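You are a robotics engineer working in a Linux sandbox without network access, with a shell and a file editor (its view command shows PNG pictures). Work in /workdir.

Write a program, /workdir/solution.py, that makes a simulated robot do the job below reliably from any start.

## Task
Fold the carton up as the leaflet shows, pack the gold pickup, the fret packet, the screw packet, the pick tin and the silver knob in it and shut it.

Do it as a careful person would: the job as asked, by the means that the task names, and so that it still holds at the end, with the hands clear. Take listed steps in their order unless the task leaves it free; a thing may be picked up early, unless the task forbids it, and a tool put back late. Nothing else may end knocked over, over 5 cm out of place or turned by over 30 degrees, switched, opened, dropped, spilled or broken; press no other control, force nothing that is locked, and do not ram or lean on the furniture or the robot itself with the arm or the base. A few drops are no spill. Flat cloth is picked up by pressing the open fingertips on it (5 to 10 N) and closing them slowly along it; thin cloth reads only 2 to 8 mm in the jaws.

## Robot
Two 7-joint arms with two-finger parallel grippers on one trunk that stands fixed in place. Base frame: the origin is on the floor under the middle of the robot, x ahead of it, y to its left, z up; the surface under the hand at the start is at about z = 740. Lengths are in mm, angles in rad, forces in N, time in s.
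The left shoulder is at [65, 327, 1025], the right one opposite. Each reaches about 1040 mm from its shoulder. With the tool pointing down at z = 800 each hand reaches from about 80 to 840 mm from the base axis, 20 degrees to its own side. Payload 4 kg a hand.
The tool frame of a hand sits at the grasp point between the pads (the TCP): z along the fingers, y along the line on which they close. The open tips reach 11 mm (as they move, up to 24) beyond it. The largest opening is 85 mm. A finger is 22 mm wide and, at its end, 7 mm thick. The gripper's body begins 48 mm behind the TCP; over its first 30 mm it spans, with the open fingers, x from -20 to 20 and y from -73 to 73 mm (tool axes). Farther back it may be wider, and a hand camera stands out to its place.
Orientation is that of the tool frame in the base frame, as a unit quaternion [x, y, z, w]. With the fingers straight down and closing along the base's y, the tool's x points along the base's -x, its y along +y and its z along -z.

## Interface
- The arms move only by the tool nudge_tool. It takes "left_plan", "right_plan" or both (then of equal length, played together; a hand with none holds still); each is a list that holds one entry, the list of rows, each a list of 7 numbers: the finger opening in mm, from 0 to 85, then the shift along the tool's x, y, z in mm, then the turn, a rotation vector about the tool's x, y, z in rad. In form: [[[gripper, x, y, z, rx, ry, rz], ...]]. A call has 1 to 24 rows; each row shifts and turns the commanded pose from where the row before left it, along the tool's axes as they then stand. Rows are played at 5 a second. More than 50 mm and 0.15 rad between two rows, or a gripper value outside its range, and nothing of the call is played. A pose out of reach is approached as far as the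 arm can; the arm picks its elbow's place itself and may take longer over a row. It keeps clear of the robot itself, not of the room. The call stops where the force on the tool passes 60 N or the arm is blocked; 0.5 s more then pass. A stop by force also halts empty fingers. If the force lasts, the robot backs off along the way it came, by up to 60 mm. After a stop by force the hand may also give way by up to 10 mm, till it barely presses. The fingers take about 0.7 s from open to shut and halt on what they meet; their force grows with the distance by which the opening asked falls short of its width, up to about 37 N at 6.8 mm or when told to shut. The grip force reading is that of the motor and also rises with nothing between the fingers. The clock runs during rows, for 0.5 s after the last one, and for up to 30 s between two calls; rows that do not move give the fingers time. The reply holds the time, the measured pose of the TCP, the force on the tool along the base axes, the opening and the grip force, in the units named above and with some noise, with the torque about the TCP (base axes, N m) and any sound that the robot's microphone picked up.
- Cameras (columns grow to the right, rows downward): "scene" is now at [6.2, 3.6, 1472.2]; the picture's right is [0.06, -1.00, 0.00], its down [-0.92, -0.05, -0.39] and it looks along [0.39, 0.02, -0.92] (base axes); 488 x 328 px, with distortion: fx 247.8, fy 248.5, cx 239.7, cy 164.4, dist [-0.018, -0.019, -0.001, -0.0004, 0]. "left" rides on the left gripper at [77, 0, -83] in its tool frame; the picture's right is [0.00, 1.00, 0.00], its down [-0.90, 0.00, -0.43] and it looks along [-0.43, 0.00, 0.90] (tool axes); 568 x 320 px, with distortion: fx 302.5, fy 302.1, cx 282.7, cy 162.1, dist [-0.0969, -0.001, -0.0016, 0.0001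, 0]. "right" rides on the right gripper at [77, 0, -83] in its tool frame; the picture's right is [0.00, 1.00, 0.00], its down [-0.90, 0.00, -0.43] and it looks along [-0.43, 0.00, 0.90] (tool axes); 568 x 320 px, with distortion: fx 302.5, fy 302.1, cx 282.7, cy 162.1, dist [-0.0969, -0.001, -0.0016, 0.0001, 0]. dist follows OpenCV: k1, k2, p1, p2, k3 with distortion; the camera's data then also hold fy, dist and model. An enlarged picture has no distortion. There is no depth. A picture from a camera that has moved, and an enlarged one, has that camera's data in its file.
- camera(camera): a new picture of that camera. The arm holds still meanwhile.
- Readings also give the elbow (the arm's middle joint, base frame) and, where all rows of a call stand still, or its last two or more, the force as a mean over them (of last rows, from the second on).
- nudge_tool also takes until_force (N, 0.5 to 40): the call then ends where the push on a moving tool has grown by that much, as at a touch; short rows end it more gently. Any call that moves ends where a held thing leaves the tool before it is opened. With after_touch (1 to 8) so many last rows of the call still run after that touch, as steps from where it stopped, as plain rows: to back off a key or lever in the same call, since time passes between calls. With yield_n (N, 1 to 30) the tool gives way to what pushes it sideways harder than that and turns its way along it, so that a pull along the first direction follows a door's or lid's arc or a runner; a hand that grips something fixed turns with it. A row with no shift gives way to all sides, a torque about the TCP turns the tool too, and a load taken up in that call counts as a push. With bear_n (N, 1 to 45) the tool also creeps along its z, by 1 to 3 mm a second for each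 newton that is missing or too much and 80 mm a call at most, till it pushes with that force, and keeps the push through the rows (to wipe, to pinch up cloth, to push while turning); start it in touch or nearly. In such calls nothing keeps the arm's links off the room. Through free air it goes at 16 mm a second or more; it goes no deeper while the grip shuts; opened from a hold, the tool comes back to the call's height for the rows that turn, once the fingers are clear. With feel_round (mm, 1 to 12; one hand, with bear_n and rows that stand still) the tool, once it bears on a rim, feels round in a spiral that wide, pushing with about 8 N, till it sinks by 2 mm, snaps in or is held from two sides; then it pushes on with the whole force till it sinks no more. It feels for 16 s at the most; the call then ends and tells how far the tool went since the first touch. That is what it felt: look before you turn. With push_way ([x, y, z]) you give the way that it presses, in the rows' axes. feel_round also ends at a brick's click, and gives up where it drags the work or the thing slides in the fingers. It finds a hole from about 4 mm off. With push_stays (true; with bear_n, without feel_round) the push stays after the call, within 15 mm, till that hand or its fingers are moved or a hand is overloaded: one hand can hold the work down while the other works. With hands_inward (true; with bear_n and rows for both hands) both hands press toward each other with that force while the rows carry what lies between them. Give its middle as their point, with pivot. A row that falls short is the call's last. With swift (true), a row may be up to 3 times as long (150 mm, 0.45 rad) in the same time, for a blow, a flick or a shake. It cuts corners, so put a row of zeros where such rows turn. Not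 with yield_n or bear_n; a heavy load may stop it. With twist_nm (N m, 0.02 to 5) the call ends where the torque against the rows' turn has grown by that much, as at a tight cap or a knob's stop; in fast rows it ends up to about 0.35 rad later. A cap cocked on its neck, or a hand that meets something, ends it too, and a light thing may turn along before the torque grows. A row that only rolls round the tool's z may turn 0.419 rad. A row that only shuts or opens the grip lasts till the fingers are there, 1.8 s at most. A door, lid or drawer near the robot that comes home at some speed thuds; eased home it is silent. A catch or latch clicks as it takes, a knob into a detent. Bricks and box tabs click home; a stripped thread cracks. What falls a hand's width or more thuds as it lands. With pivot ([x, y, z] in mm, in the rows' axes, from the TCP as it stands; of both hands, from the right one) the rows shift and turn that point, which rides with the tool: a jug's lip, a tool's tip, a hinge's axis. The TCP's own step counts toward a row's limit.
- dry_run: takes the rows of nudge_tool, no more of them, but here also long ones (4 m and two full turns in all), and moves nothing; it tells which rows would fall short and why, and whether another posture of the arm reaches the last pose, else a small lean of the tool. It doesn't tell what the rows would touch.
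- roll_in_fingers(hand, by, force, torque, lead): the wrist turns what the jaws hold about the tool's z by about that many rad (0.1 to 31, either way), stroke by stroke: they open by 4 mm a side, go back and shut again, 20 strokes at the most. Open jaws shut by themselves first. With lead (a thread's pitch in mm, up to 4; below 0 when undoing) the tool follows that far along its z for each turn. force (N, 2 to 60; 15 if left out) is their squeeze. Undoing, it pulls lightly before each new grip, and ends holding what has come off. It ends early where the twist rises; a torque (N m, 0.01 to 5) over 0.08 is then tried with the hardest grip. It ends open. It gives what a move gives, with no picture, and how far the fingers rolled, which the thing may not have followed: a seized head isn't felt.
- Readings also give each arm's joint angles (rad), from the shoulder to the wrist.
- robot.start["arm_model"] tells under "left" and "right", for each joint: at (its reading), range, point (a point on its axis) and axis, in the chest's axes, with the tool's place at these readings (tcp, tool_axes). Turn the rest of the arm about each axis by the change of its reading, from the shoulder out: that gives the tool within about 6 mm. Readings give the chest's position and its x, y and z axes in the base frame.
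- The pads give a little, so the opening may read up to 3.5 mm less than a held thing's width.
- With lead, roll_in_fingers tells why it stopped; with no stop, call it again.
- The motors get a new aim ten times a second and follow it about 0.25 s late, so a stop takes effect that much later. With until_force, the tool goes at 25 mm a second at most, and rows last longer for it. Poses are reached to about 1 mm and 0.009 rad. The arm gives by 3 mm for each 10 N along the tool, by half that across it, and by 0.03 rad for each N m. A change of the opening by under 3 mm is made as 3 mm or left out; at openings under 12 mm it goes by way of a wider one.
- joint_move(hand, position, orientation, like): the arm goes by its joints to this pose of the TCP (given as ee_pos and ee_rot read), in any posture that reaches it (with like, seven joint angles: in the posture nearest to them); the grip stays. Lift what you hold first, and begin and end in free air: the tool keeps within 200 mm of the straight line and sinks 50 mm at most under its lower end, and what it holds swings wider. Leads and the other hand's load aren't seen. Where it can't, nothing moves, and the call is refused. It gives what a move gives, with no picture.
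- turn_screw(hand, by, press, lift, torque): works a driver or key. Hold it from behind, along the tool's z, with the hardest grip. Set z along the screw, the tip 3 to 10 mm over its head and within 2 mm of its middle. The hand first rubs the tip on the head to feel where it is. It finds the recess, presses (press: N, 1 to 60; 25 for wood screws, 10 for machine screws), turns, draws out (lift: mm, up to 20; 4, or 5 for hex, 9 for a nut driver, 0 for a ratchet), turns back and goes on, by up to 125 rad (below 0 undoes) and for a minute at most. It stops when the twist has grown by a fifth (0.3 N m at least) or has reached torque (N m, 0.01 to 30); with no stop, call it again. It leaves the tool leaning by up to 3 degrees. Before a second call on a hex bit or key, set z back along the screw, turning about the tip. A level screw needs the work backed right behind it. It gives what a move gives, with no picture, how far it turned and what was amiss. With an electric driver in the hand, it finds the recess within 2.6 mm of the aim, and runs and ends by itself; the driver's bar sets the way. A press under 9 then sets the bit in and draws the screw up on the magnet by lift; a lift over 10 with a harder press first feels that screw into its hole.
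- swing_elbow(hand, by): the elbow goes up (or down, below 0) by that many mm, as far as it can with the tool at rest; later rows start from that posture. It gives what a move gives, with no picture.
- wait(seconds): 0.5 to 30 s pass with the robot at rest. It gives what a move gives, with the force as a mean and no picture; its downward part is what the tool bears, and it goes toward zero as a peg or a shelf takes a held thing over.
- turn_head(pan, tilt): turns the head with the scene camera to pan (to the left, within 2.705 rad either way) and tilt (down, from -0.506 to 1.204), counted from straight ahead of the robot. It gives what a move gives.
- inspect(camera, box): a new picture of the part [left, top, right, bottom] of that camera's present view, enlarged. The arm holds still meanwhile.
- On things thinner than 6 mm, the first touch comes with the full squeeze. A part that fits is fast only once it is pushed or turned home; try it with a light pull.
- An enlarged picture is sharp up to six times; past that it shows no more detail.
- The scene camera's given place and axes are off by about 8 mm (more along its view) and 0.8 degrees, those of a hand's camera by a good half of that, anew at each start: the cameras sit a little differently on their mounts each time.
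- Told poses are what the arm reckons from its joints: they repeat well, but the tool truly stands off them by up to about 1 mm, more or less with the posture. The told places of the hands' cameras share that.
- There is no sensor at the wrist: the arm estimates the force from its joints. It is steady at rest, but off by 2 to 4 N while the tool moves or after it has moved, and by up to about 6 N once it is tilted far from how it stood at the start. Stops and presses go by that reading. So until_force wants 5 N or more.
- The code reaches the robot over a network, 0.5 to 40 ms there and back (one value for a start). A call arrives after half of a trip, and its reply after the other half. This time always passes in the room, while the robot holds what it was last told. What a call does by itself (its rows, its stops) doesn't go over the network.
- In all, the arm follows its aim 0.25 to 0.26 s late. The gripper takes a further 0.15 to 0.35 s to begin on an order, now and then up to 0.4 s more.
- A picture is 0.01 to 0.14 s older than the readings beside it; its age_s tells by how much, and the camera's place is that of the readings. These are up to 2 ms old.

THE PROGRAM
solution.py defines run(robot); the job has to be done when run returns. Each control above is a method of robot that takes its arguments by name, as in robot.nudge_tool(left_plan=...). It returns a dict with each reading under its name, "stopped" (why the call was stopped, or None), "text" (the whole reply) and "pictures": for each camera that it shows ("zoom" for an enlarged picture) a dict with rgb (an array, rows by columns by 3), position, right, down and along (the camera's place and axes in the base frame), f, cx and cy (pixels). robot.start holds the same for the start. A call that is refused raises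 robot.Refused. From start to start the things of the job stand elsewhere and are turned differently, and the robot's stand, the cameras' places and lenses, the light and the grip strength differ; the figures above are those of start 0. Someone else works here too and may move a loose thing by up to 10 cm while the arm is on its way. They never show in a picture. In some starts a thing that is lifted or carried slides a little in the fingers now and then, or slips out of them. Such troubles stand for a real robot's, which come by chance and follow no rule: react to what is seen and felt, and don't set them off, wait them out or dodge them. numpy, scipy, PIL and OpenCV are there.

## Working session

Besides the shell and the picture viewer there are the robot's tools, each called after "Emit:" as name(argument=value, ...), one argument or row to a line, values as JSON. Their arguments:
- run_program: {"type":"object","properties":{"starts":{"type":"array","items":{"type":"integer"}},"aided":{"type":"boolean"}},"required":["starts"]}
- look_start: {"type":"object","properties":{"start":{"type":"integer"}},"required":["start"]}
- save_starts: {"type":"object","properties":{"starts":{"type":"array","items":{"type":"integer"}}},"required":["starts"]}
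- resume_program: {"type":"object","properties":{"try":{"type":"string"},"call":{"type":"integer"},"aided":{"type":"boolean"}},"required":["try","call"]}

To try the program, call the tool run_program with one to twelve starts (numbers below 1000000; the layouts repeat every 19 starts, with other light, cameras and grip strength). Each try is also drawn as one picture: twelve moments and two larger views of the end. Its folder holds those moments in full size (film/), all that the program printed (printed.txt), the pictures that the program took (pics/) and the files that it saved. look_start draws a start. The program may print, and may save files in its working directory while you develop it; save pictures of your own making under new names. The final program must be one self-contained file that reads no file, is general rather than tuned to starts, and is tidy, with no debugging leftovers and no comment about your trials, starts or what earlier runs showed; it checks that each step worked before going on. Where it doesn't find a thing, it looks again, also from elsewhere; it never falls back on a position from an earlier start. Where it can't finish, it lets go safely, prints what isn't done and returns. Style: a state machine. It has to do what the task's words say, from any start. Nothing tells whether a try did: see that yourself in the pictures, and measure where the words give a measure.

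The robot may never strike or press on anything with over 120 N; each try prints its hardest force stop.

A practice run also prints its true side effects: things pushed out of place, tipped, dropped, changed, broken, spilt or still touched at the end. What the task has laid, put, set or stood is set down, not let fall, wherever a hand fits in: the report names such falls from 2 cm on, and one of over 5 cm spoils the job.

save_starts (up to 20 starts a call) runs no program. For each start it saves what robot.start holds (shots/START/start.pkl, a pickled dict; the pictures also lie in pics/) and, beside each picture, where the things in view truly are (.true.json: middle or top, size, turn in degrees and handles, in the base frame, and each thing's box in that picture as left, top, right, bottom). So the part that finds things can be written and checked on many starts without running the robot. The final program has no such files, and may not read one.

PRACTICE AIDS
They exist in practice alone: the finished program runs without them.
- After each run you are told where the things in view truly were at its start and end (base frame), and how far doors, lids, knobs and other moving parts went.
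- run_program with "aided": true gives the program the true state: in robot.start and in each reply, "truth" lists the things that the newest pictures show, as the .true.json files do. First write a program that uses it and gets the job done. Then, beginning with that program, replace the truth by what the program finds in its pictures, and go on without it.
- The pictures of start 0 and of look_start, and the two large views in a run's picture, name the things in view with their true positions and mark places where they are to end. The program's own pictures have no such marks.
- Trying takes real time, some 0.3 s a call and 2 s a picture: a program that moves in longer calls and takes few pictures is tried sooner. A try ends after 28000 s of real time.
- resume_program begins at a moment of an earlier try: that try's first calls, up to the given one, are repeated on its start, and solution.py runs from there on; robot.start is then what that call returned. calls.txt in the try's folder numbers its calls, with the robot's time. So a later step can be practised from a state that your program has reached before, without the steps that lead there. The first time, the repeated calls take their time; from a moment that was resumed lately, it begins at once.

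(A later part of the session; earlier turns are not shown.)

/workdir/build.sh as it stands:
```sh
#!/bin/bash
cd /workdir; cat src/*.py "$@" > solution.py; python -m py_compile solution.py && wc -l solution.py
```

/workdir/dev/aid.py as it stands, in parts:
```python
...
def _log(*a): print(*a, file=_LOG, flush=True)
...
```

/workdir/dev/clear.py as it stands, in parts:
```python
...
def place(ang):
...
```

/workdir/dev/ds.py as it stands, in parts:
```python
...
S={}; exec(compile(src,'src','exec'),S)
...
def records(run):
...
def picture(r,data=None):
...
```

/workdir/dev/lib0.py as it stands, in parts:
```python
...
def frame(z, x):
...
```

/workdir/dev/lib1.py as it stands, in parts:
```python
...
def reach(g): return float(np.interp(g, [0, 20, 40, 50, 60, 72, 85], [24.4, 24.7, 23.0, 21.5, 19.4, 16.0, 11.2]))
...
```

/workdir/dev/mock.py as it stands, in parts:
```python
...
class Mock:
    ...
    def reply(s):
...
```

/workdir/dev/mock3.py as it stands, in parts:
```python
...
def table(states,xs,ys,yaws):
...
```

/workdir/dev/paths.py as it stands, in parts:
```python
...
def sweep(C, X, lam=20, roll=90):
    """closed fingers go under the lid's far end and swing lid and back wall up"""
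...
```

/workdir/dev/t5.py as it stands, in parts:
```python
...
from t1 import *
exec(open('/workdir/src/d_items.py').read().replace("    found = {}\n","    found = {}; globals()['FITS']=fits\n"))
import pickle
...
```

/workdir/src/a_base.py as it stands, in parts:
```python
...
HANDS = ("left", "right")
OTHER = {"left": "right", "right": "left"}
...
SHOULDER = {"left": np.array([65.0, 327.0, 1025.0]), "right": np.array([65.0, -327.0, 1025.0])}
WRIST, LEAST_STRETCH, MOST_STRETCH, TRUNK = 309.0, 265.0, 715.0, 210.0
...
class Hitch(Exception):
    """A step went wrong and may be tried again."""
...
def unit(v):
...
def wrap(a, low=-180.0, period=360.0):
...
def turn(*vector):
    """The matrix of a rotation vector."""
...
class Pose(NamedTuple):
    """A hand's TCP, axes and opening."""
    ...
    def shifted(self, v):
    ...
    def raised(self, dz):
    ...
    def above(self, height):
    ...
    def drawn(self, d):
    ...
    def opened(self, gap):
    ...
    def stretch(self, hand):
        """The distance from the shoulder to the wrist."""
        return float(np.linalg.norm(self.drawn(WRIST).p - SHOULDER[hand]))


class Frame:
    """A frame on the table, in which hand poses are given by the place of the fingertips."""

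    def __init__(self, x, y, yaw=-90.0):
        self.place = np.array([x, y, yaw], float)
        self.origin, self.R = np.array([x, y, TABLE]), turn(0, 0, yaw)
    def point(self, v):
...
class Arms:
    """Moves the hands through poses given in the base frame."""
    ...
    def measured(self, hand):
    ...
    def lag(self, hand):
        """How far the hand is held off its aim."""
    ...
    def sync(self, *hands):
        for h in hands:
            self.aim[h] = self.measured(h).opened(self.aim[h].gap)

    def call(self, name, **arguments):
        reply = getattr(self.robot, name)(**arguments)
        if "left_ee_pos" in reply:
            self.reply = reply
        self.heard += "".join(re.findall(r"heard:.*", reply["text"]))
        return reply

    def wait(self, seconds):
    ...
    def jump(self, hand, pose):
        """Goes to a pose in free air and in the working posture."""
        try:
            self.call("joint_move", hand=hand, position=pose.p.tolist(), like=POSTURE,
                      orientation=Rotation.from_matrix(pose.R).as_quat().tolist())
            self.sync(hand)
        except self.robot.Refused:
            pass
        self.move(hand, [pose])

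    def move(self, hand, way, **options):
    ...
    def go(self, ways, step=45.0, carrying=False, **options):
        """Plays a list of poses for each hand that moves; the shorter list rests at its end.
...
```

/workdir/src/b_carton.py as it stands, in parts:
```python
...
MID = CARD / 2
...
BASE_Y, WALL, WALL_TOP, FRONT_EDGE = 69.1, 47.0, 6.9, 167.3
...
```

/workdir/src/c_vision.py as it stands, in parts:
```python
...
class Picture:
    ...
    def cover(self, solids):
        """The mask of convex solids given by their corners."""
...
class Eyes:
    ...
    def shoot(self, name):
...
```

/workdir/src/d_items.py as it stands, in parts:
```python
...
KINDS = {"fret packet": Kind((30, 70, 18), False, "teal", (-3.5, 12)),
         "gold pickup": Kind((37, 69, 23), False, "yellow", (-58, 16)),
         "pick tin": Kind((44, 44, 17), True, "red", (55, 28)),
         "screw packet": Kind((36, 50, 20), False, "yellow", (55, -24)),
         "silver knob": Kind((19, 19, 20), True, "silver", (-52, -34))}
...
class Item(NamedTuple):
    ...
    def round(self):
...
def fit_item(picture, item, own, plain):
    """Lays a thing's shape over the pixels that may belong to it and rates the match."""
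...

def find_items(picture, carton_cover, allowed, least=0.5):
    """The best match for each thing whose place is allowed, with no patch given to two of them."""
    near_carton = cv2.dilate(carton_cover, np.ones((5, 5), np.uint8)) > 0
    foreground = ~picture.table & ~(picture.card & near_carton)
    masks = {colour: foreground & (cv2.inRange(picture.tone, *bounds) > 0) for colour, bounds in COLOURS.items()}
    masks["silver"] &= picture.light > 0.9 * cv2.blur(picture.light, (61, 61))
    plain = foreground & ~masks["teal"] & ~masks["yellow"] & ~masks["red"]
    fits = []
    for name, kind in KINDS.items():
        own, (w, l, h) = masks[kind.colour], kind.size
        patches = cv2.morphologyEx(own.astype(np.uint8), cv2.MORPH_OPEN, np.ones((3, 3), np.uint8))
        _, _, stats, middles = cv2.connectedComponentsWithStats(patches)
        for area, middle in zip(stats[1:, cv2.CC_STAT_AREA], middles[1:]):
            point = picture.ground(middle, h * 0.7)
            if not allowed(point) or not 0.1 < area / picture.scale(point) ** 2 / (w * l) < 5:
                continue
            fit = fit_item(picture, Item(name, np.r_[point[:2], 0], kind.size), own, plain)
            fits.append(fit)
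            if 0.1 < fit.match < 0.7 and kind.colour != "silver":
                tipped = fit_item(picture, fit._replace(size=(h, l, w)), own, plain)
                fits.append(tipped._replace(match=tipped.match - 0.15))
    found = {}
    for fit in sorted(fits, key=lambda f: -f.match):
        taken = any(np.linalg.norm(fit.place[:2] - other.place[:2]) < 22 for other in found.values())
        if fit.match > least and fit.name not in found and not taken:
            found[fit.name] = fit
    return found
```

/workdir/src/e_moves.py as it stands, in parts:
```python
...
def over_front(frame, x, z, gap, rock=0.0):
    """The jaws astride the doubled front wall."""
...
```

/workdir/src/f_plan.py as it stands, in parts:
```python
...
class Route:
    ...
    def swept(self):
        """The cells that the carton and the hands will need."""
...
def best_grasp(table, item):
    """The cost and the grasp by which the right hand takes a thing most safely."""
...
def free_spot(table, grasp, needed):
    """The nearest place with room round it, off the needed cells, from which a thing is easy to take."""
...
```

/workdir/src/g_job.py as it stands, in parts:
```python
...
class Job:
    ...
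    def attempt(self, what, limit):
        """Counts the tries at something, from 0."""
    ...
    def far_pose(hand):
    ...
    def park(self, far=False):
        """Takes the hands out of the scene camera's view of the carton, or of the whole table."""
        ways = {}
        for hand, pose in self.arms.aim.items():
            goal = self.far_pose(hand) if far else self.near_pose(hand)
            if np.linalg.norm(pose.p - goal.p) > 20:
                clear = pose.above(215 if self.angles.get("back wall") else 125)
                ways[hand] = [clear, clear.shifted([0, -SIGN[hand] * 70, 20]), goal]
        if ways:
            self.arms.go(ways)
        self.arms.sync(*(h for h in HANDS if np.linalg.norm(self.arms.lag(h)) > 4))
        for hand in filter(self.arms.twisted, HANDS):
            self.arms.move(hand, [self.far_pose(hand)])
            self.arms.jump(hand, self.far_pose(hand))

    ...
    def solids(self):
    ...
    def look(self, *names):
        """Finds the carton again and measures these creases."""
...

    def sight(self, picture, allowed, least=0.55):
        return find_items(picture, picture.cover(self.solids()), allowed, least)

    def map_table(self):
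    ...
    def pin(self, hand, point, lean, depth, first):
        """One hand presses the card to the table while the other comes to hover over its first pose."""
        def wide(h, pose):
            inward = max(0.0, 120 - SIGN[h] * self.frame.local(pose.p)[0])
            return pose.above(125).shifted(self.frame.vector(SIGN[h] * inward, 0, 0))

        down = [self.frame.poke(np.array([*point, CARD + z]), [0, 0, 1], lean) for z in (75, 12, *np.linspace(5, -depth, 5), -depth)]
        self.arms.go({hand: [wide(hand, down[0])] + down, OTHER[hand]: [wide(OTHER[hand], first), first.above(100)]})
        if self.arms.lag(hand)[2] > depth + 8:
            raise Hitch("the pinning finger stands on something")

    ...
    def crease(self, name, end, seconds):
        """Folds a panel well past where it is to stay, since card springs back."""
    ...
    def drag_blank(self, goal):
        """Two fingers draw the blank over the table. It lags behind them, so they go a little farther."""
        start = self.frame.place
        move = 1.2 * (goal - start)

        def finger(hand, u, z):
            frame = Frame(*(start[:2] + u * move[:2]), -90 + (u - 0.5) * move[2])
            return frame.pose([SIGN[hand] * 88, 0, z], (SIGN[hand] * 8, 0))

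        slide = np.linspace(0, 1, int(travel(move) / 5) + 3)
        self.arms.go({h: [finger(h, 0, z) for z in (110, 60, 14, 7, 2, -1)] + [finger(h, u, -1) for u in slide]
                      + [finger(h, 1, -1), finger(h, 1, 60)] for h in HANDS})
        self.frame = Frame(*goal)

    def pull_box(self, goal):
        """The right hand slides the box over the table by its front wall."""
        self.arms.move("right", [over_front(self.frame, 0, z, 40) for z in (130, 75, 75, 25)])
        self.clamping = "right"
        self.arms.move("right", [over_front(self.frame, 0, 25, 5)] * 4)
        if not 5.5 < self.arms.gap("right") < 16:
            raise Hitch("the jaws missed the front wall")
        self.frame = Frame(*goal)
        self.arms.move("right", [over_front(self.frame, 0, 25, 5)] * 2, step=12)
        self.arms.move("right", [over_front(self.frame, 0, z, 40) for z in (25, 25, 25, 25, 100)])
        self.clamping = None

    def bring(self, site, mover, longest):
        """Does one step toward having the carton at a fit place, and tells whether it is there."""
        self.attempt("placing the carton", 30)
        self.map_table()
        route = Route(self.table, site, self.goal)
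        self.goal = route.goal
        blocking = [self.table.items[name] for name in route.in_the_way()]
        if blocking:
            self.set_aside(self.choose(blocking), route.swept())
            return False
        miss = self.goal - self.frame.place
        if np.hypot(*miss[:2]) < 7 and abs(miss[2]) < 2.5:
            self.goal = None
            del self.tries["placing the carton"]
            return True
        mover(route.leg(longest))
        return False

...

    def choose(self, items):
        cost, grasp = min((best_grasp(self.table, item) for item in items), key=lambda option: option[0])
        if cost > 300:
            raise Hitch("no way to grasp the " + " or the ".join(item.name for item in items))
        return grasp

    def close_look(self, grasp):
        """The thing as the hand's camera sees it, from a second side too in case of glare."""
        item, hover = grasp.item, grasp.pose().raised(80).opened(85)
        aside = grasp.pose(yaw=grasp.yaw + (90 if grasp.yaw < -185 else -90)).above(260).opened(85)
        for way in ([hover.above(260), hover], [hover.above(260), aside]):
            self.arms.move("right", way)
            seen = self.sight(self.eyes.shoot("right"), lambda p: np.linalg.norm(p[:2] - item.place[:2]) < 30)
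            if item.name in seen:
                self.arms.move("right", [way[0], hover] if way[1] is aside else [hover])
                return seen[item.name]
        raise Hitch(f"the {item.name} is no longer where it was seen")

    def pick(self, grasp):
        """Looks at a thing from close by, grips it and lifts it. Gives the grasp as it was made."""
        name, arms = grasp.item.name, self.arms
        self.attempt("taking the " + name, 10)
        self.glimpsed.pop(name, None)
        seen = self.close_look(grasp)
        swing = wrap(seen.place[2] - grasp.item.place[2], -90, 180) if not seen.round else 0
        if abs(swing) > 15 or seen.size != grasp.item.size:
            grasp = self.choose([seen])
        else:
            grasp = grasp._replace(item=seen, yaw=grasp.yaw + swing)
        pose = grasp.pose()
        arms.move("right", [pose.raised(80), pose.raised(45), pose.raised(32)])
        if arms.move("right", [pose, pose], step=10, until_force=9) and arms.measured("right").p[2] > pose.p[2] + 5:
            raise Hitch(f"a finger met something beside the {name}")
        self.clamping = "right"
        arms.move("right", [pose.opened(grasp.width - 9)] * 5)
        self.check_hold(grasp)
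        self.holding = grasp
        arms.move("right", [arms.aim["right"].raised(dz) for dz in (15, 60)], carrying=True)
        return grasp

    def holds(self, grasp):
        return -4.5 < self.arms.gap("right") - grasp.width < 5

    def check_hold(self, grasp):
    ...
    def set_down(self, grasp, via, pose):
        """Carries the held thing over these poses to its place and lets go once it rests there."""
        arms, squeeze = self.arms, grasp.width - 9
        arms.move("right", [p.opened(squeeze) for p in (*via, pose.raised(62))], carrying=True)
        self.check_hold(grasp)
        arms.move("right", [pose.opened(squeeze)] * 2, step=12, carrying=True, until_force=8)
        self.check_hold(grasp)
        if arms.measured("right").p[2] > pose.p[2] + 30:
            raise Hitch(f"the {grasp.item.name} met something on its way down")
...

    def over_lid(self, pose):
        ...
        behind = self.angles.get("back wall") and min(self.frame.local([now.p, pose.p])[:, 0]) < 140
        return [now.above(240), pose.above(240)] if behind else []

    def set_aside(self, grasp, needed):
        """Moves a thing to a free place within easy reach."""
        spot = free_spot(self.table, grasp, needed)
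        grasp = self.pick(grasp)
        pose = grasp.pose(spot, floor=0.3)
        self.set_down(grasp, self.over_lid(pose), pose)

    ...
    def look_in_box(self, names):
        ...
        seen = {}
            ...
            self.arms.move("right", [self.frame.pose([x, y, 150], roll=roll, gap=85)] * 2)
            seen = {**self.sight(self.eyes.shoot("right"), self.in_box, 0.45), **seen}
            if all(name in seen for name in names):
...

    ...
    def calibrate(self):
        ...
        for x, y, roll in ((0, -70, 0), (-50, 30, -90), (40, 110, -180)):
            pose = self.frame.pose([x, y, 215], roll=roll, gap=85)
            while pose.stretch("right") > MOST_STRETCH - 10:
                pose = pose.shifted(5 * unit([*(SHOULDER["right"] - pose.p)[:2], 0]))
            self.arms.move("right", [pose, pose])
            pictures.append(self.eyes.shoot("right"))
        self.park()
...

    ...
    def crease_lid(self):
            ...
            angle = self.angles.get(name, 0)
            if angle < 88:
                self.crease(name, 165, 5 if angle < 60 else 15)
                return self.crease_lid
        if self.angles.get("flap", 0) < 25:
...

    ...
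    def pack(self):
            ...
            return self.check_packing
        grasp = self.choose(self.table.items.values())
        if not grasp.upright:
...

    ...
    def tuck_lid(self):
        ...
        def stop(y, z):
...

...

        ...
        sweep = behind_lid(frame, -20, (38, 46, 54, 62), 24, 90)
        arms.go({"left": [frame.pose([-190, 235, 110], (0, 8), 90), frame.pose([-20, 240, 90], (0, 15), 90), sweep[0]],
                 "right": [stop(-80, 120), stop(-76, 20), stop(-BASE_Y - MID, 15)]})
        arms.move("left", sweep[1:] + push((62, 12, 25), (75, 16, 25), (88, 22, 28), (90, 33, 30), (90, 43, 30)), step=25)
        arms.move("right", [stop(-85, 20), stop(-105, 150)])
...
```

```bash
cd /workdir; ./lg 055_start13 | grep -E "lag|==|STOP|>|RS" | cut -c1-170 | awk 'NR<16 || NR>70'
```

```text
== survey call 0 t=0
   lag 2 l [ 300.  450. 1064.] [ 0.8 -0.2 -0.9] [1.9 0.5 0.3]
   lag 4 r [ 300. -450. 1064.] [ 0.4  0.2 -0.2] [-0.9  4.4  1.6]
   lag 5 l [ 300.  450. 1064.] [ 0.5 -0.3 -0.8] [1.9 0.5 0.3]
   lag 7 l [ 300.  450. 1064.] [-0.2  0.2 -0.2] [1.9 0.5 0.3]
   lag 8 r [ 300. -450. 1064.] [ 0.4  0.2 -0.3] [-0.9  4.4  1.6]
   lag 10 r [ 300. -450. 1064.] [-0.8  0.  -0.1] [ 0.9 -4.4  1.6]
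== place_blank call 13 t=14
   lag 14 l [ 300.  450. 1064.] [-0.1  0.1 -0.3] [1.9 0.5 0.3]
   lag 16 l [ 300.  450. 1064.] [0.1 0.1 0.9] [1.9 0.5 0.3]
   lag 17 r [ 300. -450. 1064.] [-0.7  0.  -0.1] [ 0.9 -4.4  1.6]
   lag 19 r [ 300. -450. 1064.] [-0.5 -0.1 -0.2] [1.6 5.8 1.6]
   lag 26 l [511. 252. 824.] [ 0.7 -0.4  0.5] [-4.2 -1.1  6. ] r [459.  77. 824.] [-1.3 -0.7 -1.1] [ 0.3  2.5 -5.9]
== place_blank call 26 t=33
   lag 27 l [ 300.  450. 1064.] [-0.5  0.5  0. ] [ 1.6 -5.8 -1.6] r [ 300. -450. 1064.] [0.3 0.9 0.2] [ 1.   3.9 -4.7]
   lag 149 r [ 300. -450. 1064.] [-1.1 -0.2 -0.2] [-1.  -3.9  1.6]
   lag 151 r [ 300. -450. 1064.] [ 0.  -0.2 -0.2] [-0.9  4.4 -4.7]
   lag 158 l [471. 281. 824.] [ 0.2 -0.4 -0.7] [-0.6  0.1 -2.8] r [461.  98. 824.] [ 1.6 -0.3 -0.9] [-3.2  8.1 -4.2]
== place_blank call 158 t=251
   lag 159 l [ 300.  450. 1064.] [ 0.3  0.4 -0.5] [-2.5  1.4 -3.6] r [ 300. -450. 1064.] [ 1.3  0.1 -0.3] [ 1.6  5.8 -4.7]
   lag 160 r [ 300. -450. 1064.] [ 0.1  0.2 -0.4] [ 1.6  5.8 -4.7]
   lag 162 r [ 300. -450. 1064.] [-0.2  0.  -0.2] [2.1 7.7 6. ]
   lag 169 l [471. 281. 824.] [ 0.3 -0.3 -1.2] [1.4 0.3 1. ] r [461.  98. 824.] [-2.6  0.2 -2.1] [-1.3  3.5  3.2]
== place_blank call 169 t=270
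   lag 170 l [ 300.  450. 1064.] [ 0.7  0.1 -0.9] [-0.5  1.9 -7.9] r [ 300. -450. 1064.] [ 0.1 -0.2 -0.5] [-3.3  3.   6. ]
   lag 171 r [ 300. -450. 1064.] [ 0.1 -0.2 -0.4] [-1.4  2.4  6. ]
   lag 173 r [ 300. -450. 1064.] [ 0.  -0.1  0. ] [-1.6 -5.8 -2.2]
   lag 180 l [471. 281. 824.] [-0.2 -0.5 -2. ] [ 1.4  0.3 -0.1] r [461.  98. 824.] [ 3.6 -0.8  0.7] [ 2.6 -0.  -6. ]
== place_blank call 180 t=288
   lag 181 l [ 300.  450. 1064.] [ 0.3  0.4 -0.9] [ 3.9  1.  -4.1] r [ 300. -450. 1064.] [-0.6  0.   0.2] [ 9.1 -4.5 -2.2]
   lag 182 r [ 300. -450. 1064.] [-0.3 -0.1  0.2] [ 3.3 -3.  -0.3]
   lag 184 r [ 300. -450. 1064.] [ 0.5  0.1 -0.3] [-3.3  3.  -0.3]
   lag 191 l [471. 281. 824.] [-0.2 -0.6 -2.3] [3.4 0.4 1.8] r [461.  98. 824.] [-0.8 -1.7 -3.4] [-5.3  3.8  0.1]
== place_blank call 191 t=303
   lag 192 l [ 300.  450. 1064.] [ 0.8  0.4 -1.4] [ 0.   0.  -3.6] r [ 300. -450. 1064.] [-0.3 -0.9 -0.2] [1.  3.9 1.6]
   lag 193 r [ 300. -450. 1064.] [-0.1  0.  -0.2] [-2.3  6.8  3.6]
   lag 195 r [ 300. -450. 1064.] [ 0.1 -0.2  0.5] [ 4.2 -7.4 -2.8]
   lag 202 l [470. 281. 824.] [-0.5 -0.3 -2.5] [ 5.5  4.2 -2.6] r [461.  98. 824.] [3.4 0.  2.3] [ 2.4 -6.7  1.2]
== place_blank call 202 t=319
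   lag 203 l [ 300.  450. 1064.] [ 0.8  0.4 -1.8] [-0.5  1.9 -1.6] r [ 300. -450. 1064.] [-0.9 -0.1  0.5] [ 2.3 -6.8 -2.2]
   lag 204 r [ 300. -450. 1064.] [-0.4  0.   0.4] [ 2.3 -6.8 -2.2]
   lag 206 r [ 300. -450. 1064.] [-0.2 -0.1 -0.8] [ 2.4  1.4 -2.2]
   lag 213 l [470. 281. 824.] [-0.4  0.2 -3. ] [ 1.5  4.5 -0.8] r [461.  98. 824.] [-0.1  0.4 -0.8] [ 0.5 -2.7  1.4]
== place_blank call 213 t=337
   lag 214 l [ 300.  450. 1064.] [ 1.4  0.3 -2.1] [ 2.8  4.9 -7.9] r [ 300. -450. 1064.] [ 0.4  1.1 -0.7] [-0.5 -1.9  1.6]
   lag 215 r [ 300. -450. 1064.] [ 0.4  1.1 -0.7] [ 1.4 -2.4 -0.3]
   lag 217 r [ 300. -450. 1064.] [-1.  -0.3  0.2] [ 1.4 -2.4 -0.3]
   lag 224 l [470. 281. 824.] [-0.1 -0.4 -3.7] [1.5 2.6 0.9] r [461.  98. 824.] [-1.1  0.1 -1.8] [-1.4 -0.5 -1. ]
== place_blank call 224 t=353
   lag 225 l [ 300.  450. 1064.] [ 1.4  1.  -2.6] [-1.6  5.8 -6. ] r [ 300. -450. 1064.] [-1.   0.4 -0.5] [-1.9  0.5  3.6]
   lag 226 r [ 300. -450. 1064.] [-0.8  0.7 -0.5] [-1.9  0.5  3.6]
   lag 228 r [ 300. -450. 1064.] [0.1 0.6 0.5] [-1.9  0.5 -4.7]
   lag 235 l [470. 281. 824.] [-0.6  0.3 -3.9] [ 1.6  6.5 -1.7] r [461.  98. 824.] [1.8 0.3 0.3] [ 2.6  1.6 -3.1]
== place_blank call 235 t=371
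   lag 236 l [ 300.  450. 1064.] [ 1.2  0.6 -3. ] [ 2.3  6.8 -1.6] r [ 300. -450. 1064.] [-1.4  0.7  0.2] [ 1.4 -2.5 -4.7]
   lag 237 r [ 300. -450. 1064.] [-0.9  1.1  0. ] [-0.5 -1.9 -4.7]
   lag 239 r [ 300. -450. 1064.] [ 0.2 -0.2 -0.2] [-0.5 -1.9  6. ]
   lag 246 l [470. 281. 824.] [-0.7  0.4 -4.6] [ 5.5  2.4 -1.6] r [461.  98. 824.] [-3.1  1.1 -1. ] [0.6 3.2 2.8]
== place_blank call 246 t=388
   lag 247 l [ 300.  450. 1064.] [ 1.   0.9 -3.3] [-0.1  8.2 -1.6] r [ 300. -450. 1064.] [-0.5  0.1 -0.2] [3.  3.3 1.6]
   lag 248 r [ 300. -450. 1064.] [-0.5  0.1 -0.2] [1.6 5.8 3.6]
   lag 250 r [ 300. -450. 1064.] [-0.3  0.1 -0.3] [ 0.9 -4.4 -4.7]
   lag 257 l [470. 281. 824.] [-1.3  0.8 -5.2] [-0.5  4.5 -2.1] r [461.  98. 824.] [ 3.3 -0.9 -0.7] [-3.6 -6.3 -4.2]
== place_blank call 257 t=405
   lag 258 l [ 300.  450. 1064.] [ 1.6  1.  -4.2] [-0.1  8.2 -7.9] r [ 300. -450. 1064.] [ 0.6  1.1 -0.1] [-3.5 -5.3 -2.2]
   lag 259 r [ 300. -450. 1064.] [-0.7  0.1 -0.2] [-3.5 -5.3 -2.2]
   lag 261 r [ 300. -450. 1064.] [ 0.8 -0.3 -0.2] [ 4.8 -5.4 -2.2]
   lag 268 l [470. 281. 824.] [-0.1  0.7 -0.1] [ 1.4 -1.1  3.9] r [462.  98. 824.] [-0.6  1.5  3.2] [ 6.5 -2.9  1.6]
== place_blank call 268 t=422
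   lag 269 l [ 300.  450. 1064.] [-0.7  0.2 -0.6] [ 2.4 -1.4  2.2] r [ 300. -450. 1064.] [1.1 0.5 0.4] [ 7.7 -2.1  1.6]
   lag 270 r [ 300. -450. 1064.] [0.4 0.2 0.5] [ 9.7 -2.6  1.6]
   lag 272 r [ 300. -450. 1064.] [-0.8  0.4 -0.6] [1.  3.9 1.6]
   lag 279 l [470. 281. 824.] [-0.1  0.8 -0.9] [ 5.5 -2.9  8. ] r [462.  98. 824.] [ 0.1  0.6 -0.7] [2.7 7.3 0.2]
== place_blank call 279 t=439
   lag 280 l [ 300.  450. 1064.] [-1.4 -0.1 -0.9] [ 1.  -3.9  0.3] r [ 300. -450. 1064.] [-0.7  0.2 -0.7] [ 2.4  1.4 -2.2]
   lag 281 r [ 300. -450. 1064.] [-0.3  0.6 -0.8] [ 3.   3.3 -0.3]
   lag 283 r [ 300. -450. 1064.] [ 0.6 -0.8  0.2] [ 2.4  1.4 -2.2]
   lag 290 l [470. 281. 824.] [-0.1  0.9 -1.1] [-2.6 -2.7  7.4] r [462.  98. 824.] [-1.  -0.7 -0.8] [-1.5 -2.7  1. ]
== place_blank call 290 t=455
   lag 291 l [ 300.  450. 1064.] [-0.9 -0.1 -0.9] [ 0.5 -1.9  2.2] r [ 300. -450. 1064.] [ 0.  -1.4 -0.1] [-0.5 -1.9  6. ]
   lag 292 r [ 300. -450. 1064.] [-0.2 -0.6 -0.1] [-1.9  0.5  6. ]
   lag 294 r [ 300. -450. 1064.] [ 0.1  0.  -0.2] [0. 0. 6.]
   lag 301 l [470. 281. 824.] [-0.3  1.2 -1.4] [-0.6 -1.1  2.4] r [462.  98. 824.] [-1.4  0.2  1.3] [ 0.4 -5.1  4. ]
== place_blank call 301 t=472
   lag 302 l [ 300.  450. 1064.] [-1.1 -0.1 -1.2] [0.  0.  0.3] r [ 300. -450. 1064.] [-0.8 -0.8  0.5] [ 2.8 -4.9  1.6]
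   lag 303 r [ 300. -450. 1064.] [-0.3 -0.3  0.2] [ 3.3 -3.   1.6]
   lag 305 r [ 300. -450. 1064.] [ 0.6  0.1 -0.3] [-3.3  3.   1.6]
   lag 312 l [470. 281. 824.] [ 0.2  1.2 -2. ] [5.6 2.8 1.9] r [462.  98. 824.] [ 0.6 -1.  -3.2] [-3.3  3.6 -3.7]
== place_blank call 312 t=489
   lag 313 l [ 300.  450. 1064.] [-0.8  0.  -1.7] [0.  0.  6.6] r [ 300. -450. 1064.] [ 0.3  0.8 -0.4] [-2.8  4.9 -0.3]
   lag 314 r [ 300. -450. 1064.] [ 0.2  0.8 -0.4] [-2.8  4.9 -2.2]
   lag 316 r [ 300. -450. 1064.] [-0.9  0.6  0.2] [ 3.3 -3.  -2.2]
   lag 323 l [470. 281. 824.] [ 0.1  1.1 -2.1] [-0.7 -4.5  9.4] r [462.  98. 824.] [0.2 1.6 1.4] [ 2.5 -4.8 -1.2]
== place_blank call 323 t=507
   lag 324 l [ 300.  450. 1064.] [-0.8  0.2 -2.2] [-0.5  1.9  6.6] r [ 300. -450. 1064.] [-0.9  0.1 -0.1] [ 2.8 -4.9  6. ]
   lag 325 r [ 300. -450. 1064.] [-0.4  0.6 -0.3] [ 0.9 -4.4  7.9]
   lag 327 r [ 300. -450. 1064.] [-0.3 -0.9 -0.6] [ 1.6  5.8 -2.2]
   lag 334 l [470. 281. 824.] [ 0.6  0.7 -2.7] [1.5 3.4 8.7] r [462.  98. 824.] [-2.9 -0.3 -1.8] [2.6 1.  1. ]
== place_blank call 334 t=524
   lag 335 l [ 300.  450. 1064.] [-0.9 -0.2 -2.5] [-0.5  1.9  2.8] r [ 300. -450. 1064.] [-1.9 -0.9 -0.2] [0.5 1.9 3.6]
   lag 336 r [ 300. -450. 1064.] [-1.4 -0.5 -0.4] [-3.3  3.   6. ]
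   lag 338 r [ 300. -450. 1064.] [-0.1 -0.2  0.6] [ 3.3 -3.  -2.8]
   lag 345 l [470. 281. 824.] [ 0.1  1.  -2.7] [1.5 0.9 0.5] r [462.  98. 824.] [ 4.2 -0.4  1.8] [ 6.4 -4.6 -5.8]
== place_blank call 345 t=542
   lag 346 l [470. 287. 940.] [ 0.4  0.8 -2.6] [1.5 0.9 0.5] r [462.  93. 940.] [ 3.1 -1.6  3.3] [ 4.5 -4.6 -5.8]
```

```bash
cd /workdir; for d in runs/052_*; do echo $d $(grep -c joint_move $d/calls.txt) $(wc -l < $d/calls.txt); done; grep -h joints runs/052_*/log.txt | awk '{print $3,$4,$5,$NF}' | sed 's/:[0-9]*//g' | awk '{print $1,$3}' | sort | uniq -c | sort -rn | head; grep -h "joints" runs/052_start13/log.txt | head -8 | cut -c1-150; cat dev/kin.py | head -70
```

```text
runs/052_start0 24 280
runs/052_start12 14 242
runs/052_start13 36 629
runs/052_start14 21 341
runs/052_start4 29 440
runs/052_start9 15 322
    186 park map_table
    175 jump park
     28 park locate
     22 close_look pick
     18 jump survey
      9 withdraw [
      6 calibrate [-12.
      5 drag_blank bring
      2 park calibrate
      1 set_down set_aside
   joints 2 jump:165 < survey:1440 left [-15.  -6.  10. 109.   1.  77. 175.]
   joints 4 jump:165 < survey:1440 left [-15.  -6.  10. 109.   1.  77. 175.]
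   joints 4 jump:165 < survey:1440 right [-16.  -6.  10. 108.   1.  77. 175.]
   joints 5 park:1161 < locate:1183 < survey:1441 left [-15.  -6.  10. 109.   1.  77. 175.]
   joints 5 park:1161 < locate:1183 < survey:1441 right [-16.  -6.  10. 108.   1.  77. 175.]
   joints 7 jump:165 < park:1162 < locate:1183 < survey:1441 left [-15.  -6.  10. 108.   1.  77. 175.]
   joints 7 jump:165 < park:1162 < locate:1183 < survey:1441 right [-16.  -6.  10. 108.   1.  77. 175.]
   joints 8 park:1161 < locate:1183 < survey:1441 left [-15.  -6.  10. 108.   1.  77. 175.]
import pickle, numpy as np, cv2
from scipy.spatial.transform import Rotation as Rot
S=pickle.load(open('/workdir/shots/14/start.pkl','rb'))
M=S['arm_model']; CH=np.array([0,0,1025.])
def fk(h,q):
    m=M[h]; R=np.eye(3); t=np.zeros(3); ax=[]; pt=[]
    for a,p,q0,qi in zip(m['axis'],m['point'],m['at'],q):
        a=np.array(a); p=np.array(p); ax.append(R@a); pt.append(R@p+t+CH)
        Ri=cv2.Rodrigues(a/np.linalg.norm(a)*(qi-q0))[0]
        t=R@(p-Ri@p)+t; R=R@Ri
    return R@np.array(m['tcp'])+t+CH, R@np.array(m['tool_axes']).T, np.array(ax), np.array(pt)
LIM=np.array(M['left']['range'])
Q0=np.array([-0.3,0.5,-0.8,1.5,0.35,1.3,2.55])
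def ik(h,p,R,q=None,it=80,mid=0.02):
    q=np.array(Q0 if q is None else q,float)
    for _ in range(it):
        P,Q,ax,pt=fk(h,q)
        e=np.r_[(p-P)/300,cv2.Rodrigues(R@Q.T)[0].ravel()]
        if _>1 and abs(e).max()<3e-4: break
        J=np.vstack([np.cross(ax,P-pt).T/300,ax.T])
        Ji=J.T@np.linalg.inv(J@J.T+1e-3*np.eye(6))
        u=(q-LIM.mean(1))/(LIM[:,1]-LIM[:,0])*2
        n=-mid*np.sign(u)*np.clip(abs(u)-0.85,0,1)*20
        d=Ji@e+(np.eye(7)-Ji@J)@n
        d*=min(1,0.3/max(abs(d).max(),1e-9))
        q=np.clip(q+d,LIM[:,0],LIM[:,1])
    P,Q,ax,pt=fk(h,q)
    return q,np.linalg.norm(p-P),np.degrees(Rot.from_matrix(R@Q.T).magnitude()),pt
if __name__=='__main__':
    np.set_printoptions(precision=0,suppress=True,linewidth=200)
    D=np.diag([-1.,1,-1])
    for h,p in (('left',[450,300,790]),('left',[730,180,770]),('left',[260,180,770]),('left',[450,150,790]),('right',[450,0,790]),('right',[260,180,770]),('right',[650,30,770]),('right',[500,-200,770])):
        for sg in (1,-1):
            q=None; out=[]
            for a in range(0,361,10):
                q,e,r,pt=ik(h,np.array(p,float),Rot.from_euler('z',sg*a,degrees=True).as_matrix()@D,q,it=30)
                if a==0: q00=q; el=pt[3]
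                if e>1 or r>0.5: break
            print(h,p,'roll to',sg*(a-10),np.degrees(q00),el,np.degrees(q))
```

```bash
cd /workdir; cp -r src bak/src1; python - <<'EOF'
import re
def sub(path, old, new, n=1):
    s = open(path).read(); assert s.count(old) >= 1, (path, old); assert n == 0 or s.count(old) == n, (path, old, s.count(old)); open(path, 'w').write(s.replace(old, new))
A='src/a_base.py'; G='src/g_job.py'; D='src/d_items.py'
sub(A, '''        return float(np.linalg.norm(self.drawn(WRIST).p - SHOULDER[hand]))
''', '''        return float(np.linalg.norm(self.drawn(WRIST).p - SHOULDER[hand]))

    def reined(self, hand):
        """The pose, drawn toward the shoulder on its level until it is within reach."""
        if self.stretch(hand) <= MOST_STRETCH:
            return self
        return self.shifted(5 * unit([*(SHOULDER[hand] - self.drawn(WRIST).p)[:2], 0])).reined(hand)
''')
sub(A, '''[1] < 0
''', '''[1] < -0.3
''')
sub(A, '''            self.aim[h] = self.measured(h).opened(self.aim[h].gap)
''', '''            self.aim[h] = self.measured(h).opened(self.aim[h].gap)

    def trim(self, *hands):
        """Rows are relative, so their errors add up. In free air the readings tell where the aim has got to."""
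        for h in hands:
            aim, seen = self.aim[h], self.measured(h)
            twist = Rotation.from_matrix(seen.R @ aim.R.T).as_rotvec(True)
            self.aim[h] = Pose(aim.p + 0.8 * (seen.p - aim.p), turn(*(0.25 * twist)) @ aim.R, aim.gap)
''')
sub(A, '''            self.sync(hand)
        except self.robot.Refused:
            pass
        self.move(hand, [pose])
''', '''            self.aim[hand] = pose.opened(self.aim[hand].gap)
        except self.robot.Refused:
            pass
        self.fly({hand: [pose]})

    def fly(self, ways, **options):
        """A move that ends in free air."""
        self.go(ways, **options)
        self.trim(*ways)
''')
sub(A, '''            number = re.search(r"row (\\d+)", stopped or "")
''', '''            number = re.search(r"row (\\d+)", stopped or reply["text"].partition("out of reach")[2].split("\\n")[0])
''')
sub(G, '''        if ways:
            self.arms.go(ways)
        self.arms.sync(*(h for h in HANDS if np.linalg.norm(self.arms.lag(h)) > 4))
''', '''        if ways:
            self.arms.fly(ways)
''')
sub(G, '''            self.arms.move(hand, [self.far_pose(hand)])
            self.arms.jump''', '''            self.arms.fly({hand: [self.far_pose(hand)]})
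            self.arms.jump''')
sub(G, '''        if self.arms.lag(hand)[2] > depth + 8:''', '''        self.arms.trim(OTHER[hand])
        if self.arms.lag(hand)[2] > depth + 8:''')
sub(G, '''        self.arms.go({h: [finger(h, 0, z) for z in (110, 60, 14, 7, 2, -1)] + [finger(h, u, -1) for u in slide]
''', '''        self.arms.fly({h: [finger(h, 0, z) for z in (110, 55, 55)] for h in HANDS})
        self.arms.go({h: [finger(h, 0, z) for z in (14, 7, 2, -1)] + [finger(h, u, -1) for u in slide]
''')
sub(G, '''        self.arms.move("right", [over_front(self.frame, 0, z, 40) for z in (130, 75, 75, 25)])
        self.clamping = "right"
        self.arms.move("right", [over_front(self.frame, 0, 25, 5)] * 4)
''', '''        self.arms.fly({"right": [over_front(self.frame, 0, z, 40) for z in (130, 75, 75)]})
        self.clamping = "right"
        self.arms.move("right", [over_front(self.frame, 0, 25, gap) for gap in (40, 40, 5, 5, 5, 5)])
''')
s=open(G).read()
a=s.index('    def close_look('); b=s.index('    def pick(')
s=s[:a]+'''    def close_look(self, grasp):
        """The thing as the hand's camera sees it from over its grasp."""
        item, hover = grasp.item, grasp.pose().raised(80).opened(85)
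        self.arms.fly({"right": [hover.above(260).reined("right"), hover, hover]})
        seen = self.sight(self.eyes.shoot("right"), lambda p: np.linalg.norm(p[:2] - item.place[:2]) < 30, [item])
        if item.name not in seen:
            raise Hitch(f"the {item.name} is no longer where it was seen")
        return seen[item.name]

'''+s[b:]
open(G,'w').write(s)
sub(G, '''    def sight(self, picture, allowed, least=0.55):
        return find_items(picture, picture.cover(self.solids()), allowed, least)
''', '''    def sight(self, picture, allowed, expected=(), least=0.55):
        return find_items(picture, picture.cover(self.solids()), allowed, expected, least)
''')
sub(G, 'self.in_box, 0.45)', 'self.in_box, self.packed.values(), 0.45)')
sub(G, '''        arms.move("right", [pose.raised(80), pose.raised(45), pose.raised(32)])
''', '''        arms.fly({"right": [pose.raised(80), pose.raised(45), pose.raised(32)]})
''')
sub(G, '''        arms.move("right", [p.opened(squeeze) for p in (*via, pose.raised(62))], carrying=True)
''', '''        arms.fly({"right": [p.opened(squeeze) for p in (*via, pose.raised(62), pose.raised(62))]}, carrying=True)
''')
sub(G, 'return [now.above(240), pose.above(240)] if behind else []', 'return [p.above(240).reined("right") for p in (now, pose)] if behind else []')
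sub(G, '''            pose = self.frame.pose([x, y, 215], roll=roll, gap=85)
            while pose.stretch("right") > MOST_STRETCH - 10:
                pose = pose.shifted(5 * unit([*(SHOULDER["right"] - pose.p)[:2], 0]))
            self.arms.move("right", [pose, pose])
''', '''            self.arms.fly({"right": [self.frame.pose([x, y, 215], roll=roll, gap=85).reined("right")] * 2})
''')
sub(G, '''            if angle < 88:
                self.crease(name, 165, 5 if angle < 60 else 15)
''', '''            if angle < 80:
                self.crease(name, 165, 12)
''')
sub(G, '''        arms.go({"left": [frame.pose([-190, 235, 110], (0, 8), 90), frame.pose([-20, 240, 90], (0, 15), 90), sweep[0]],
                 "right": [stop(-80, 120), stop(-76, 20), stop(-BASE_Y - MID, 15)]})
''', '''        arms.fly({"left": [frame.pose([-190, 235, 110], (0, 8), 90), frame.pose([-20, 240, 90], (0, 15), 90)],
                  "right": [stop(-80, 120), stop(-78, 20)]})
        arms.go({"left": sweep[:1], "right": [stop(-BASE_Y - MID, 15)]})
''')
sub(D, '''def find_items(picture, carton_cover, allowed, least=0.5):
    """The best match for each thing whose place is allowed, with no patch given to two of them."""
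''', '''def find_items(picture, carton_cover, allowed, expected, least):
    """The best match for each thing whose place is allowed, with no patch given to two of them.

    A thing that is expected at a place is known there by its shape, even where glare washes out its colour.
    """
''')
sub(D, '''    fits = []
    for name, kind''', '''    fits = [fit_item(picture, item._replace(match=0.0), masks[KINDS[item.name].colour], plain) for item in expected]
    fits = [fit._replace(match=fit.match + 0.25) for fit in fits if fit.match < 0.55]
    for name, kind''')
EOF
cat dev/ds.py | head -50; cat dev/t10.py
```

```text
"""dataset helpers"""
import json,glob,sys,numpy as np
sys.path.insert(0,'/workdir/dev'); from rect import load
src=''.join(open(f).read() for f in sorted(glob.glob('/workdir/src/*.py')))
S={}; exec(compile(src,'src','exec'),S)
def nm(n): return n.replace("carton ", "").replace("lid wing", "wing").replace("lid flap", "flap")
def records(run):
    R=[json.loads(l) for l in open(run+'/rec.jsonl')]
    fs=[f[:-4] for f in sorted(glob.glob(run+'/pics/*.png'),key=lambda f:int(f.split('/')[-1].split('_')[0])) if not f.split('/')[-1].startswith('000')]
    fs=fs[len(fs)-len(R):]
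    for r,f in zip(R,fs): r['file']=f
    return R
def picture(r,data=None):
    c=S['Camera']([1,1]); c.mount=np.array(r['mount']); c.green=None if r['green'] is None else np.array(r['green'],np.float32)
    return S['Picture'](data or load(r['file']),c)
"""collect item pictures (mosaics and hand pictures) with truth"""
from ds import *
import pickle
D=[]
for run in sys.argv[1:]:
    R=records(run); T={}; i=0; nm_=0
    while i<len(R):
        r=R[i]
        def upd(r):
            for t in r['truth'] or []: T[t['name'] if t['name'] in S['KINDS'] else t['name']+str(t.get('centre'))]=t
        if r['kw']['camera']=='right' and r['state'][0]!='calibrate':
            upd(r); D.append(dict(r,files=[r['file']],T=dict(T),kind='hand'))
        elif r['call']=='inspect' and i+4<len(R) and all(q['call']=='inspect' and q['n']==r['n']+k for k,q in enumerate(R[i:i+5])) and r['state'][0] in('place_blank','place_box','pack') and (i+5==len(R) or R[i+5]['call']!='inspect' or R[i+5]['n']>r['n']+5):
            for q in R[i:i+5]: upd(q)
            nm_+=1
            if nm_<=3 or r['state'][0]=='pack' and nm_%2: D.append(dict(R[i+1],files=[q['file'] for q in R[i+1:i+5]],T=dict(T),kind='mosaic'))
            i+=4
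        else: upd(r)
        i+=1
pickle.dump(D,open('/workdir/tmp/items.pkl','wb')); print(len(D),sum(d['kind']=='hand' for d in D))
```

```bash
cd /workdir; cat > dev/t12.py <<'EOF'
from ds import *
np.set_printoptions(precision=1,suppress=True)
R=records('/workdir/runs/052_start4'); k=0
for r in R:
    if r['kw']['camera']=='right' and r['state'][0]=='pack' and r['n']>345:
        p=picture(r); F=S['Frame'](*r['place']); cover=p.cover([F.point(s) for s in S['slabs'](r['angles'])])
        it=S['Item']('fret packet',np.array([735.2,-211.7,161.]),S['KINDS']['fret packet'].size)
        for dx in (0,12,45):
            e=it._replace(place=it.place+[dx,dx/2,0])
            f=S['find_items'](p,cover,lambda q:np.linalg.norm(q[:2]-e.place[:2])<30,[e],0.55)
            print(r['n'],dx,{n:(i.place,round(i.match,2)) for n,i in f.items()})
        k+=1
        if k>2: break
EOF
cd dev; python t12.py; cd ..; ./build.sh dev/aid.py; python dev/mock2.py 2>&1 | tail -3
```

```text
348 0 {'fret packet': (array([ 738.2, -212.2,  163. ]), 0.73)}
348 12 {'fret packet': (array([ 738.2, -210.7,  342. ]), 0.72)}
348 45 {'fret packet': (array([ 737.2, -212.2,  343. ]), 0.72)}
350 0 {'fret packet': (array([ 738.2, -212.7,  163. ]), 0.73)}
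350 12 {'fret packet': (array([ 738.2, -211.7,  342. ]), 0.72)}
350 45 {'fret packet': (array([ 737.2, -212.7,  343. ]), 0.73)}
359 0 {'fret packet': (array([ 737.7, -211.7,  162. ]), 0.76)}
359 12 {'fret packet': (array([ 737.7, -211.7,  342. ]), 0.76)}
359 45 {'fret packet': (array([ 738.2, -212.2,  343. ]), 0.74)}
1805 solution.py
    r['truth']=[{'name':'carton','centre':[*s.carton[:2],741],'yaw':s.carton[2]},{'name':'carton back wall','now':50,'pivot':[s.carton[0]-69.1*np.sin(np.radians(s.carton[2])),s.carton[1]+69.1*np.cos(np.radians(s.carton[2])),741]},{'name':'carton front wall','now':50,'pivot':[s.carton[0]+69.1*np.sin(np.radians(s.carton[2])),s.carton[1]-69.1*np.cos(np.radians(s.carton[2])),741]}]
                                                                    ~~~~~~~~^^^
IndexError: list index out of range
```

```bash
cd /workdir; cat > dev/ed.py <<'EOF'
def sub(path, old, new, n=1):
    path = {'A':'src/a_base.py','B':'src/b_carton.py','C':'src/c_vision.py','D':'src/d_items.py','E':'src/e_moves.py','F':'src/f_plan.py','G':'src/g_job.py'}.get(path, path)
    s = open('/workdir/' + path).read(); assert s.count(old) >= 1, (path, old); assert n == 0 or s.count(old) == n, (path, old, s.count(old)); open('/workdir/' + path, 'w').write(s.replace(old, new))
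def between(path, a, b, new):
    path = {'A':'src/a_base.py','B':'src/b_carton.py','C':'src/c_vision.py','D':'src/d_items.py','E':'src/e_moves.py','F':'src/f_plan.py','G':'src/g_job.py'}.get(path, path)
    s = open('/workdir/' + path).read(); i = s.index(a); j = s.index(b, i) if b else len(s); open('/workdir/' + path, 'w').write(s[:i] + new + s[j:])
EOF
python - <<'EOF'
import sys; sys.path.insert(0,'/workdir/dev')
from ed import *
between('G', '    def choose(self, items):', '    def holds(', '''    def choose(self, items):
        cost, grasp = min((best_grasp(self.table, item) for item in items), key=lambda option: option[0])
        if cost > 300:
            raise Hitch("no way to grasp the " + " or the ".join(item.name for item in items))
        return grasp

    def approach(self, items):
        """Brings the hand over the thing that is easiest to take and corrects the grasp by a close look."""
        grasp = self.choose(items)
        item, hover = grasp.item, grasp.pose().raised(80).opened(85)
        self.attempt("taking the " + item.name, 10)
        self.glimpsed.pop(item.name, None)
        self.arms.fly({"right": [hover.above(260).reined("right"), hover, hover]})
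        seen = self.sight(self.eyes.shoot("right"), lambda p: np.linalg.norm(p[:2] - item.place[:2]) < 30, [item])
        if item.name not in seen:
            raise Hitch(f"the {item.name} is no longer where it was seen")
        seen = seen[item.name]
        swing = 0 if seen.round else wrap(seen.place[2] - item.place[2], -90, 180)
        if abs(swing) > 15 or seen.size != item.size or np.linalg.norm(seen.place[:2] - item.place[:2]) > 10:
            return self.choose([seen])
        return grasp._replace(item=seen, yaw=grasp.yaw + swing)

    def pick(self, grasp):
        arms, pose = self.arms, grasp.pose()
        arms.fly({"right": [pose.raised(80), pose.raised(45), pose.raised(32)]})
        if arms.move("right", [pose, pose], step=10, until_force=9) and arms.measured("right").p[2] > pose.p[2] + 5:
            raise Hitch(f"a finger met something beside the {grasp.item.name}")
        self.clamping = "right"
        arms.move("right", [pose.opened(grasp.width - 9)] * 5)
        self.check_hold(grasp)
        self.holding = grasp
        arms.move("right", [arms.aim["right"].raised(dz) for dz in (15, 60)], carrying=True)

''')
sub('G', '''        spot = free_spot(self.table, grasp, needed)
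        grasp = self.pick(grasp)
        pose = grasp.pose(spot, floor=0.3)
''', '''        pose = grasp.pose(free_spot(self.table, grasp, needed), floor=0.3)
        self.pick(grasp)
''')
sub('G', 'self.set_aside(self.choose(blocking), route.swept())', 'self.set_aside(self.approach(blocking), route.swept())')
sub('G', 'grasp = self.choose(self.table.items.values())', 'grasp = self.approach(self.table.items.values())')
sub('G', '''        grasp = self.pick(grasp)
        name, spot''', '''        self.pick(grasp)
        name, spot''')
sub('D', 'if fit.match > least and fit.name not in found and not taken:', 'if fit.match > least and fit.name not in found and not taken and allowed(fit.place):')
EOF
grep -n "allowed\|def on_table" -A0 src/*.py; cat > dev/lagl.py <<'EOF'
_trim = Arms.trim
def _t(self, *hands):
    for h in hands:
        if np.linalg.norm(self.lag(h)) > 2.5: _log("   trim", _N[0], h, self.lag(h))
    _trim(self, *hands)
Arms.trim = _t
EOF
cat dev/lagl.py >> dev/aid.py; ./build.sh dev/aid.py
```

```text
src/d_items.py:94:def find_items(picture, carton_cover, allowed, expected, least):
src/d_items.py:95:    """The best match for each thing whose place is allowed, with no patch given to two of them.
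--
src/d_items.py:112:            if not allowed(point) or not 0.1 < area / picture.scale(point) ** 2 / (w * l) < 5:
--
src/d_items.py:122:        if fit.match > least and fit.name not in found and not taken and allowed(fit.place):
--
src/g_job.py:146:    def sight(self, picture, allowed, expected=(), least=0.55):
src/g_job.py:147:        return find_items(picture, picture.cover(self.solids()), allowed, expected, least)
--
src/g_job.py:158:    def on_table(self, point):
1806 solution.py
```

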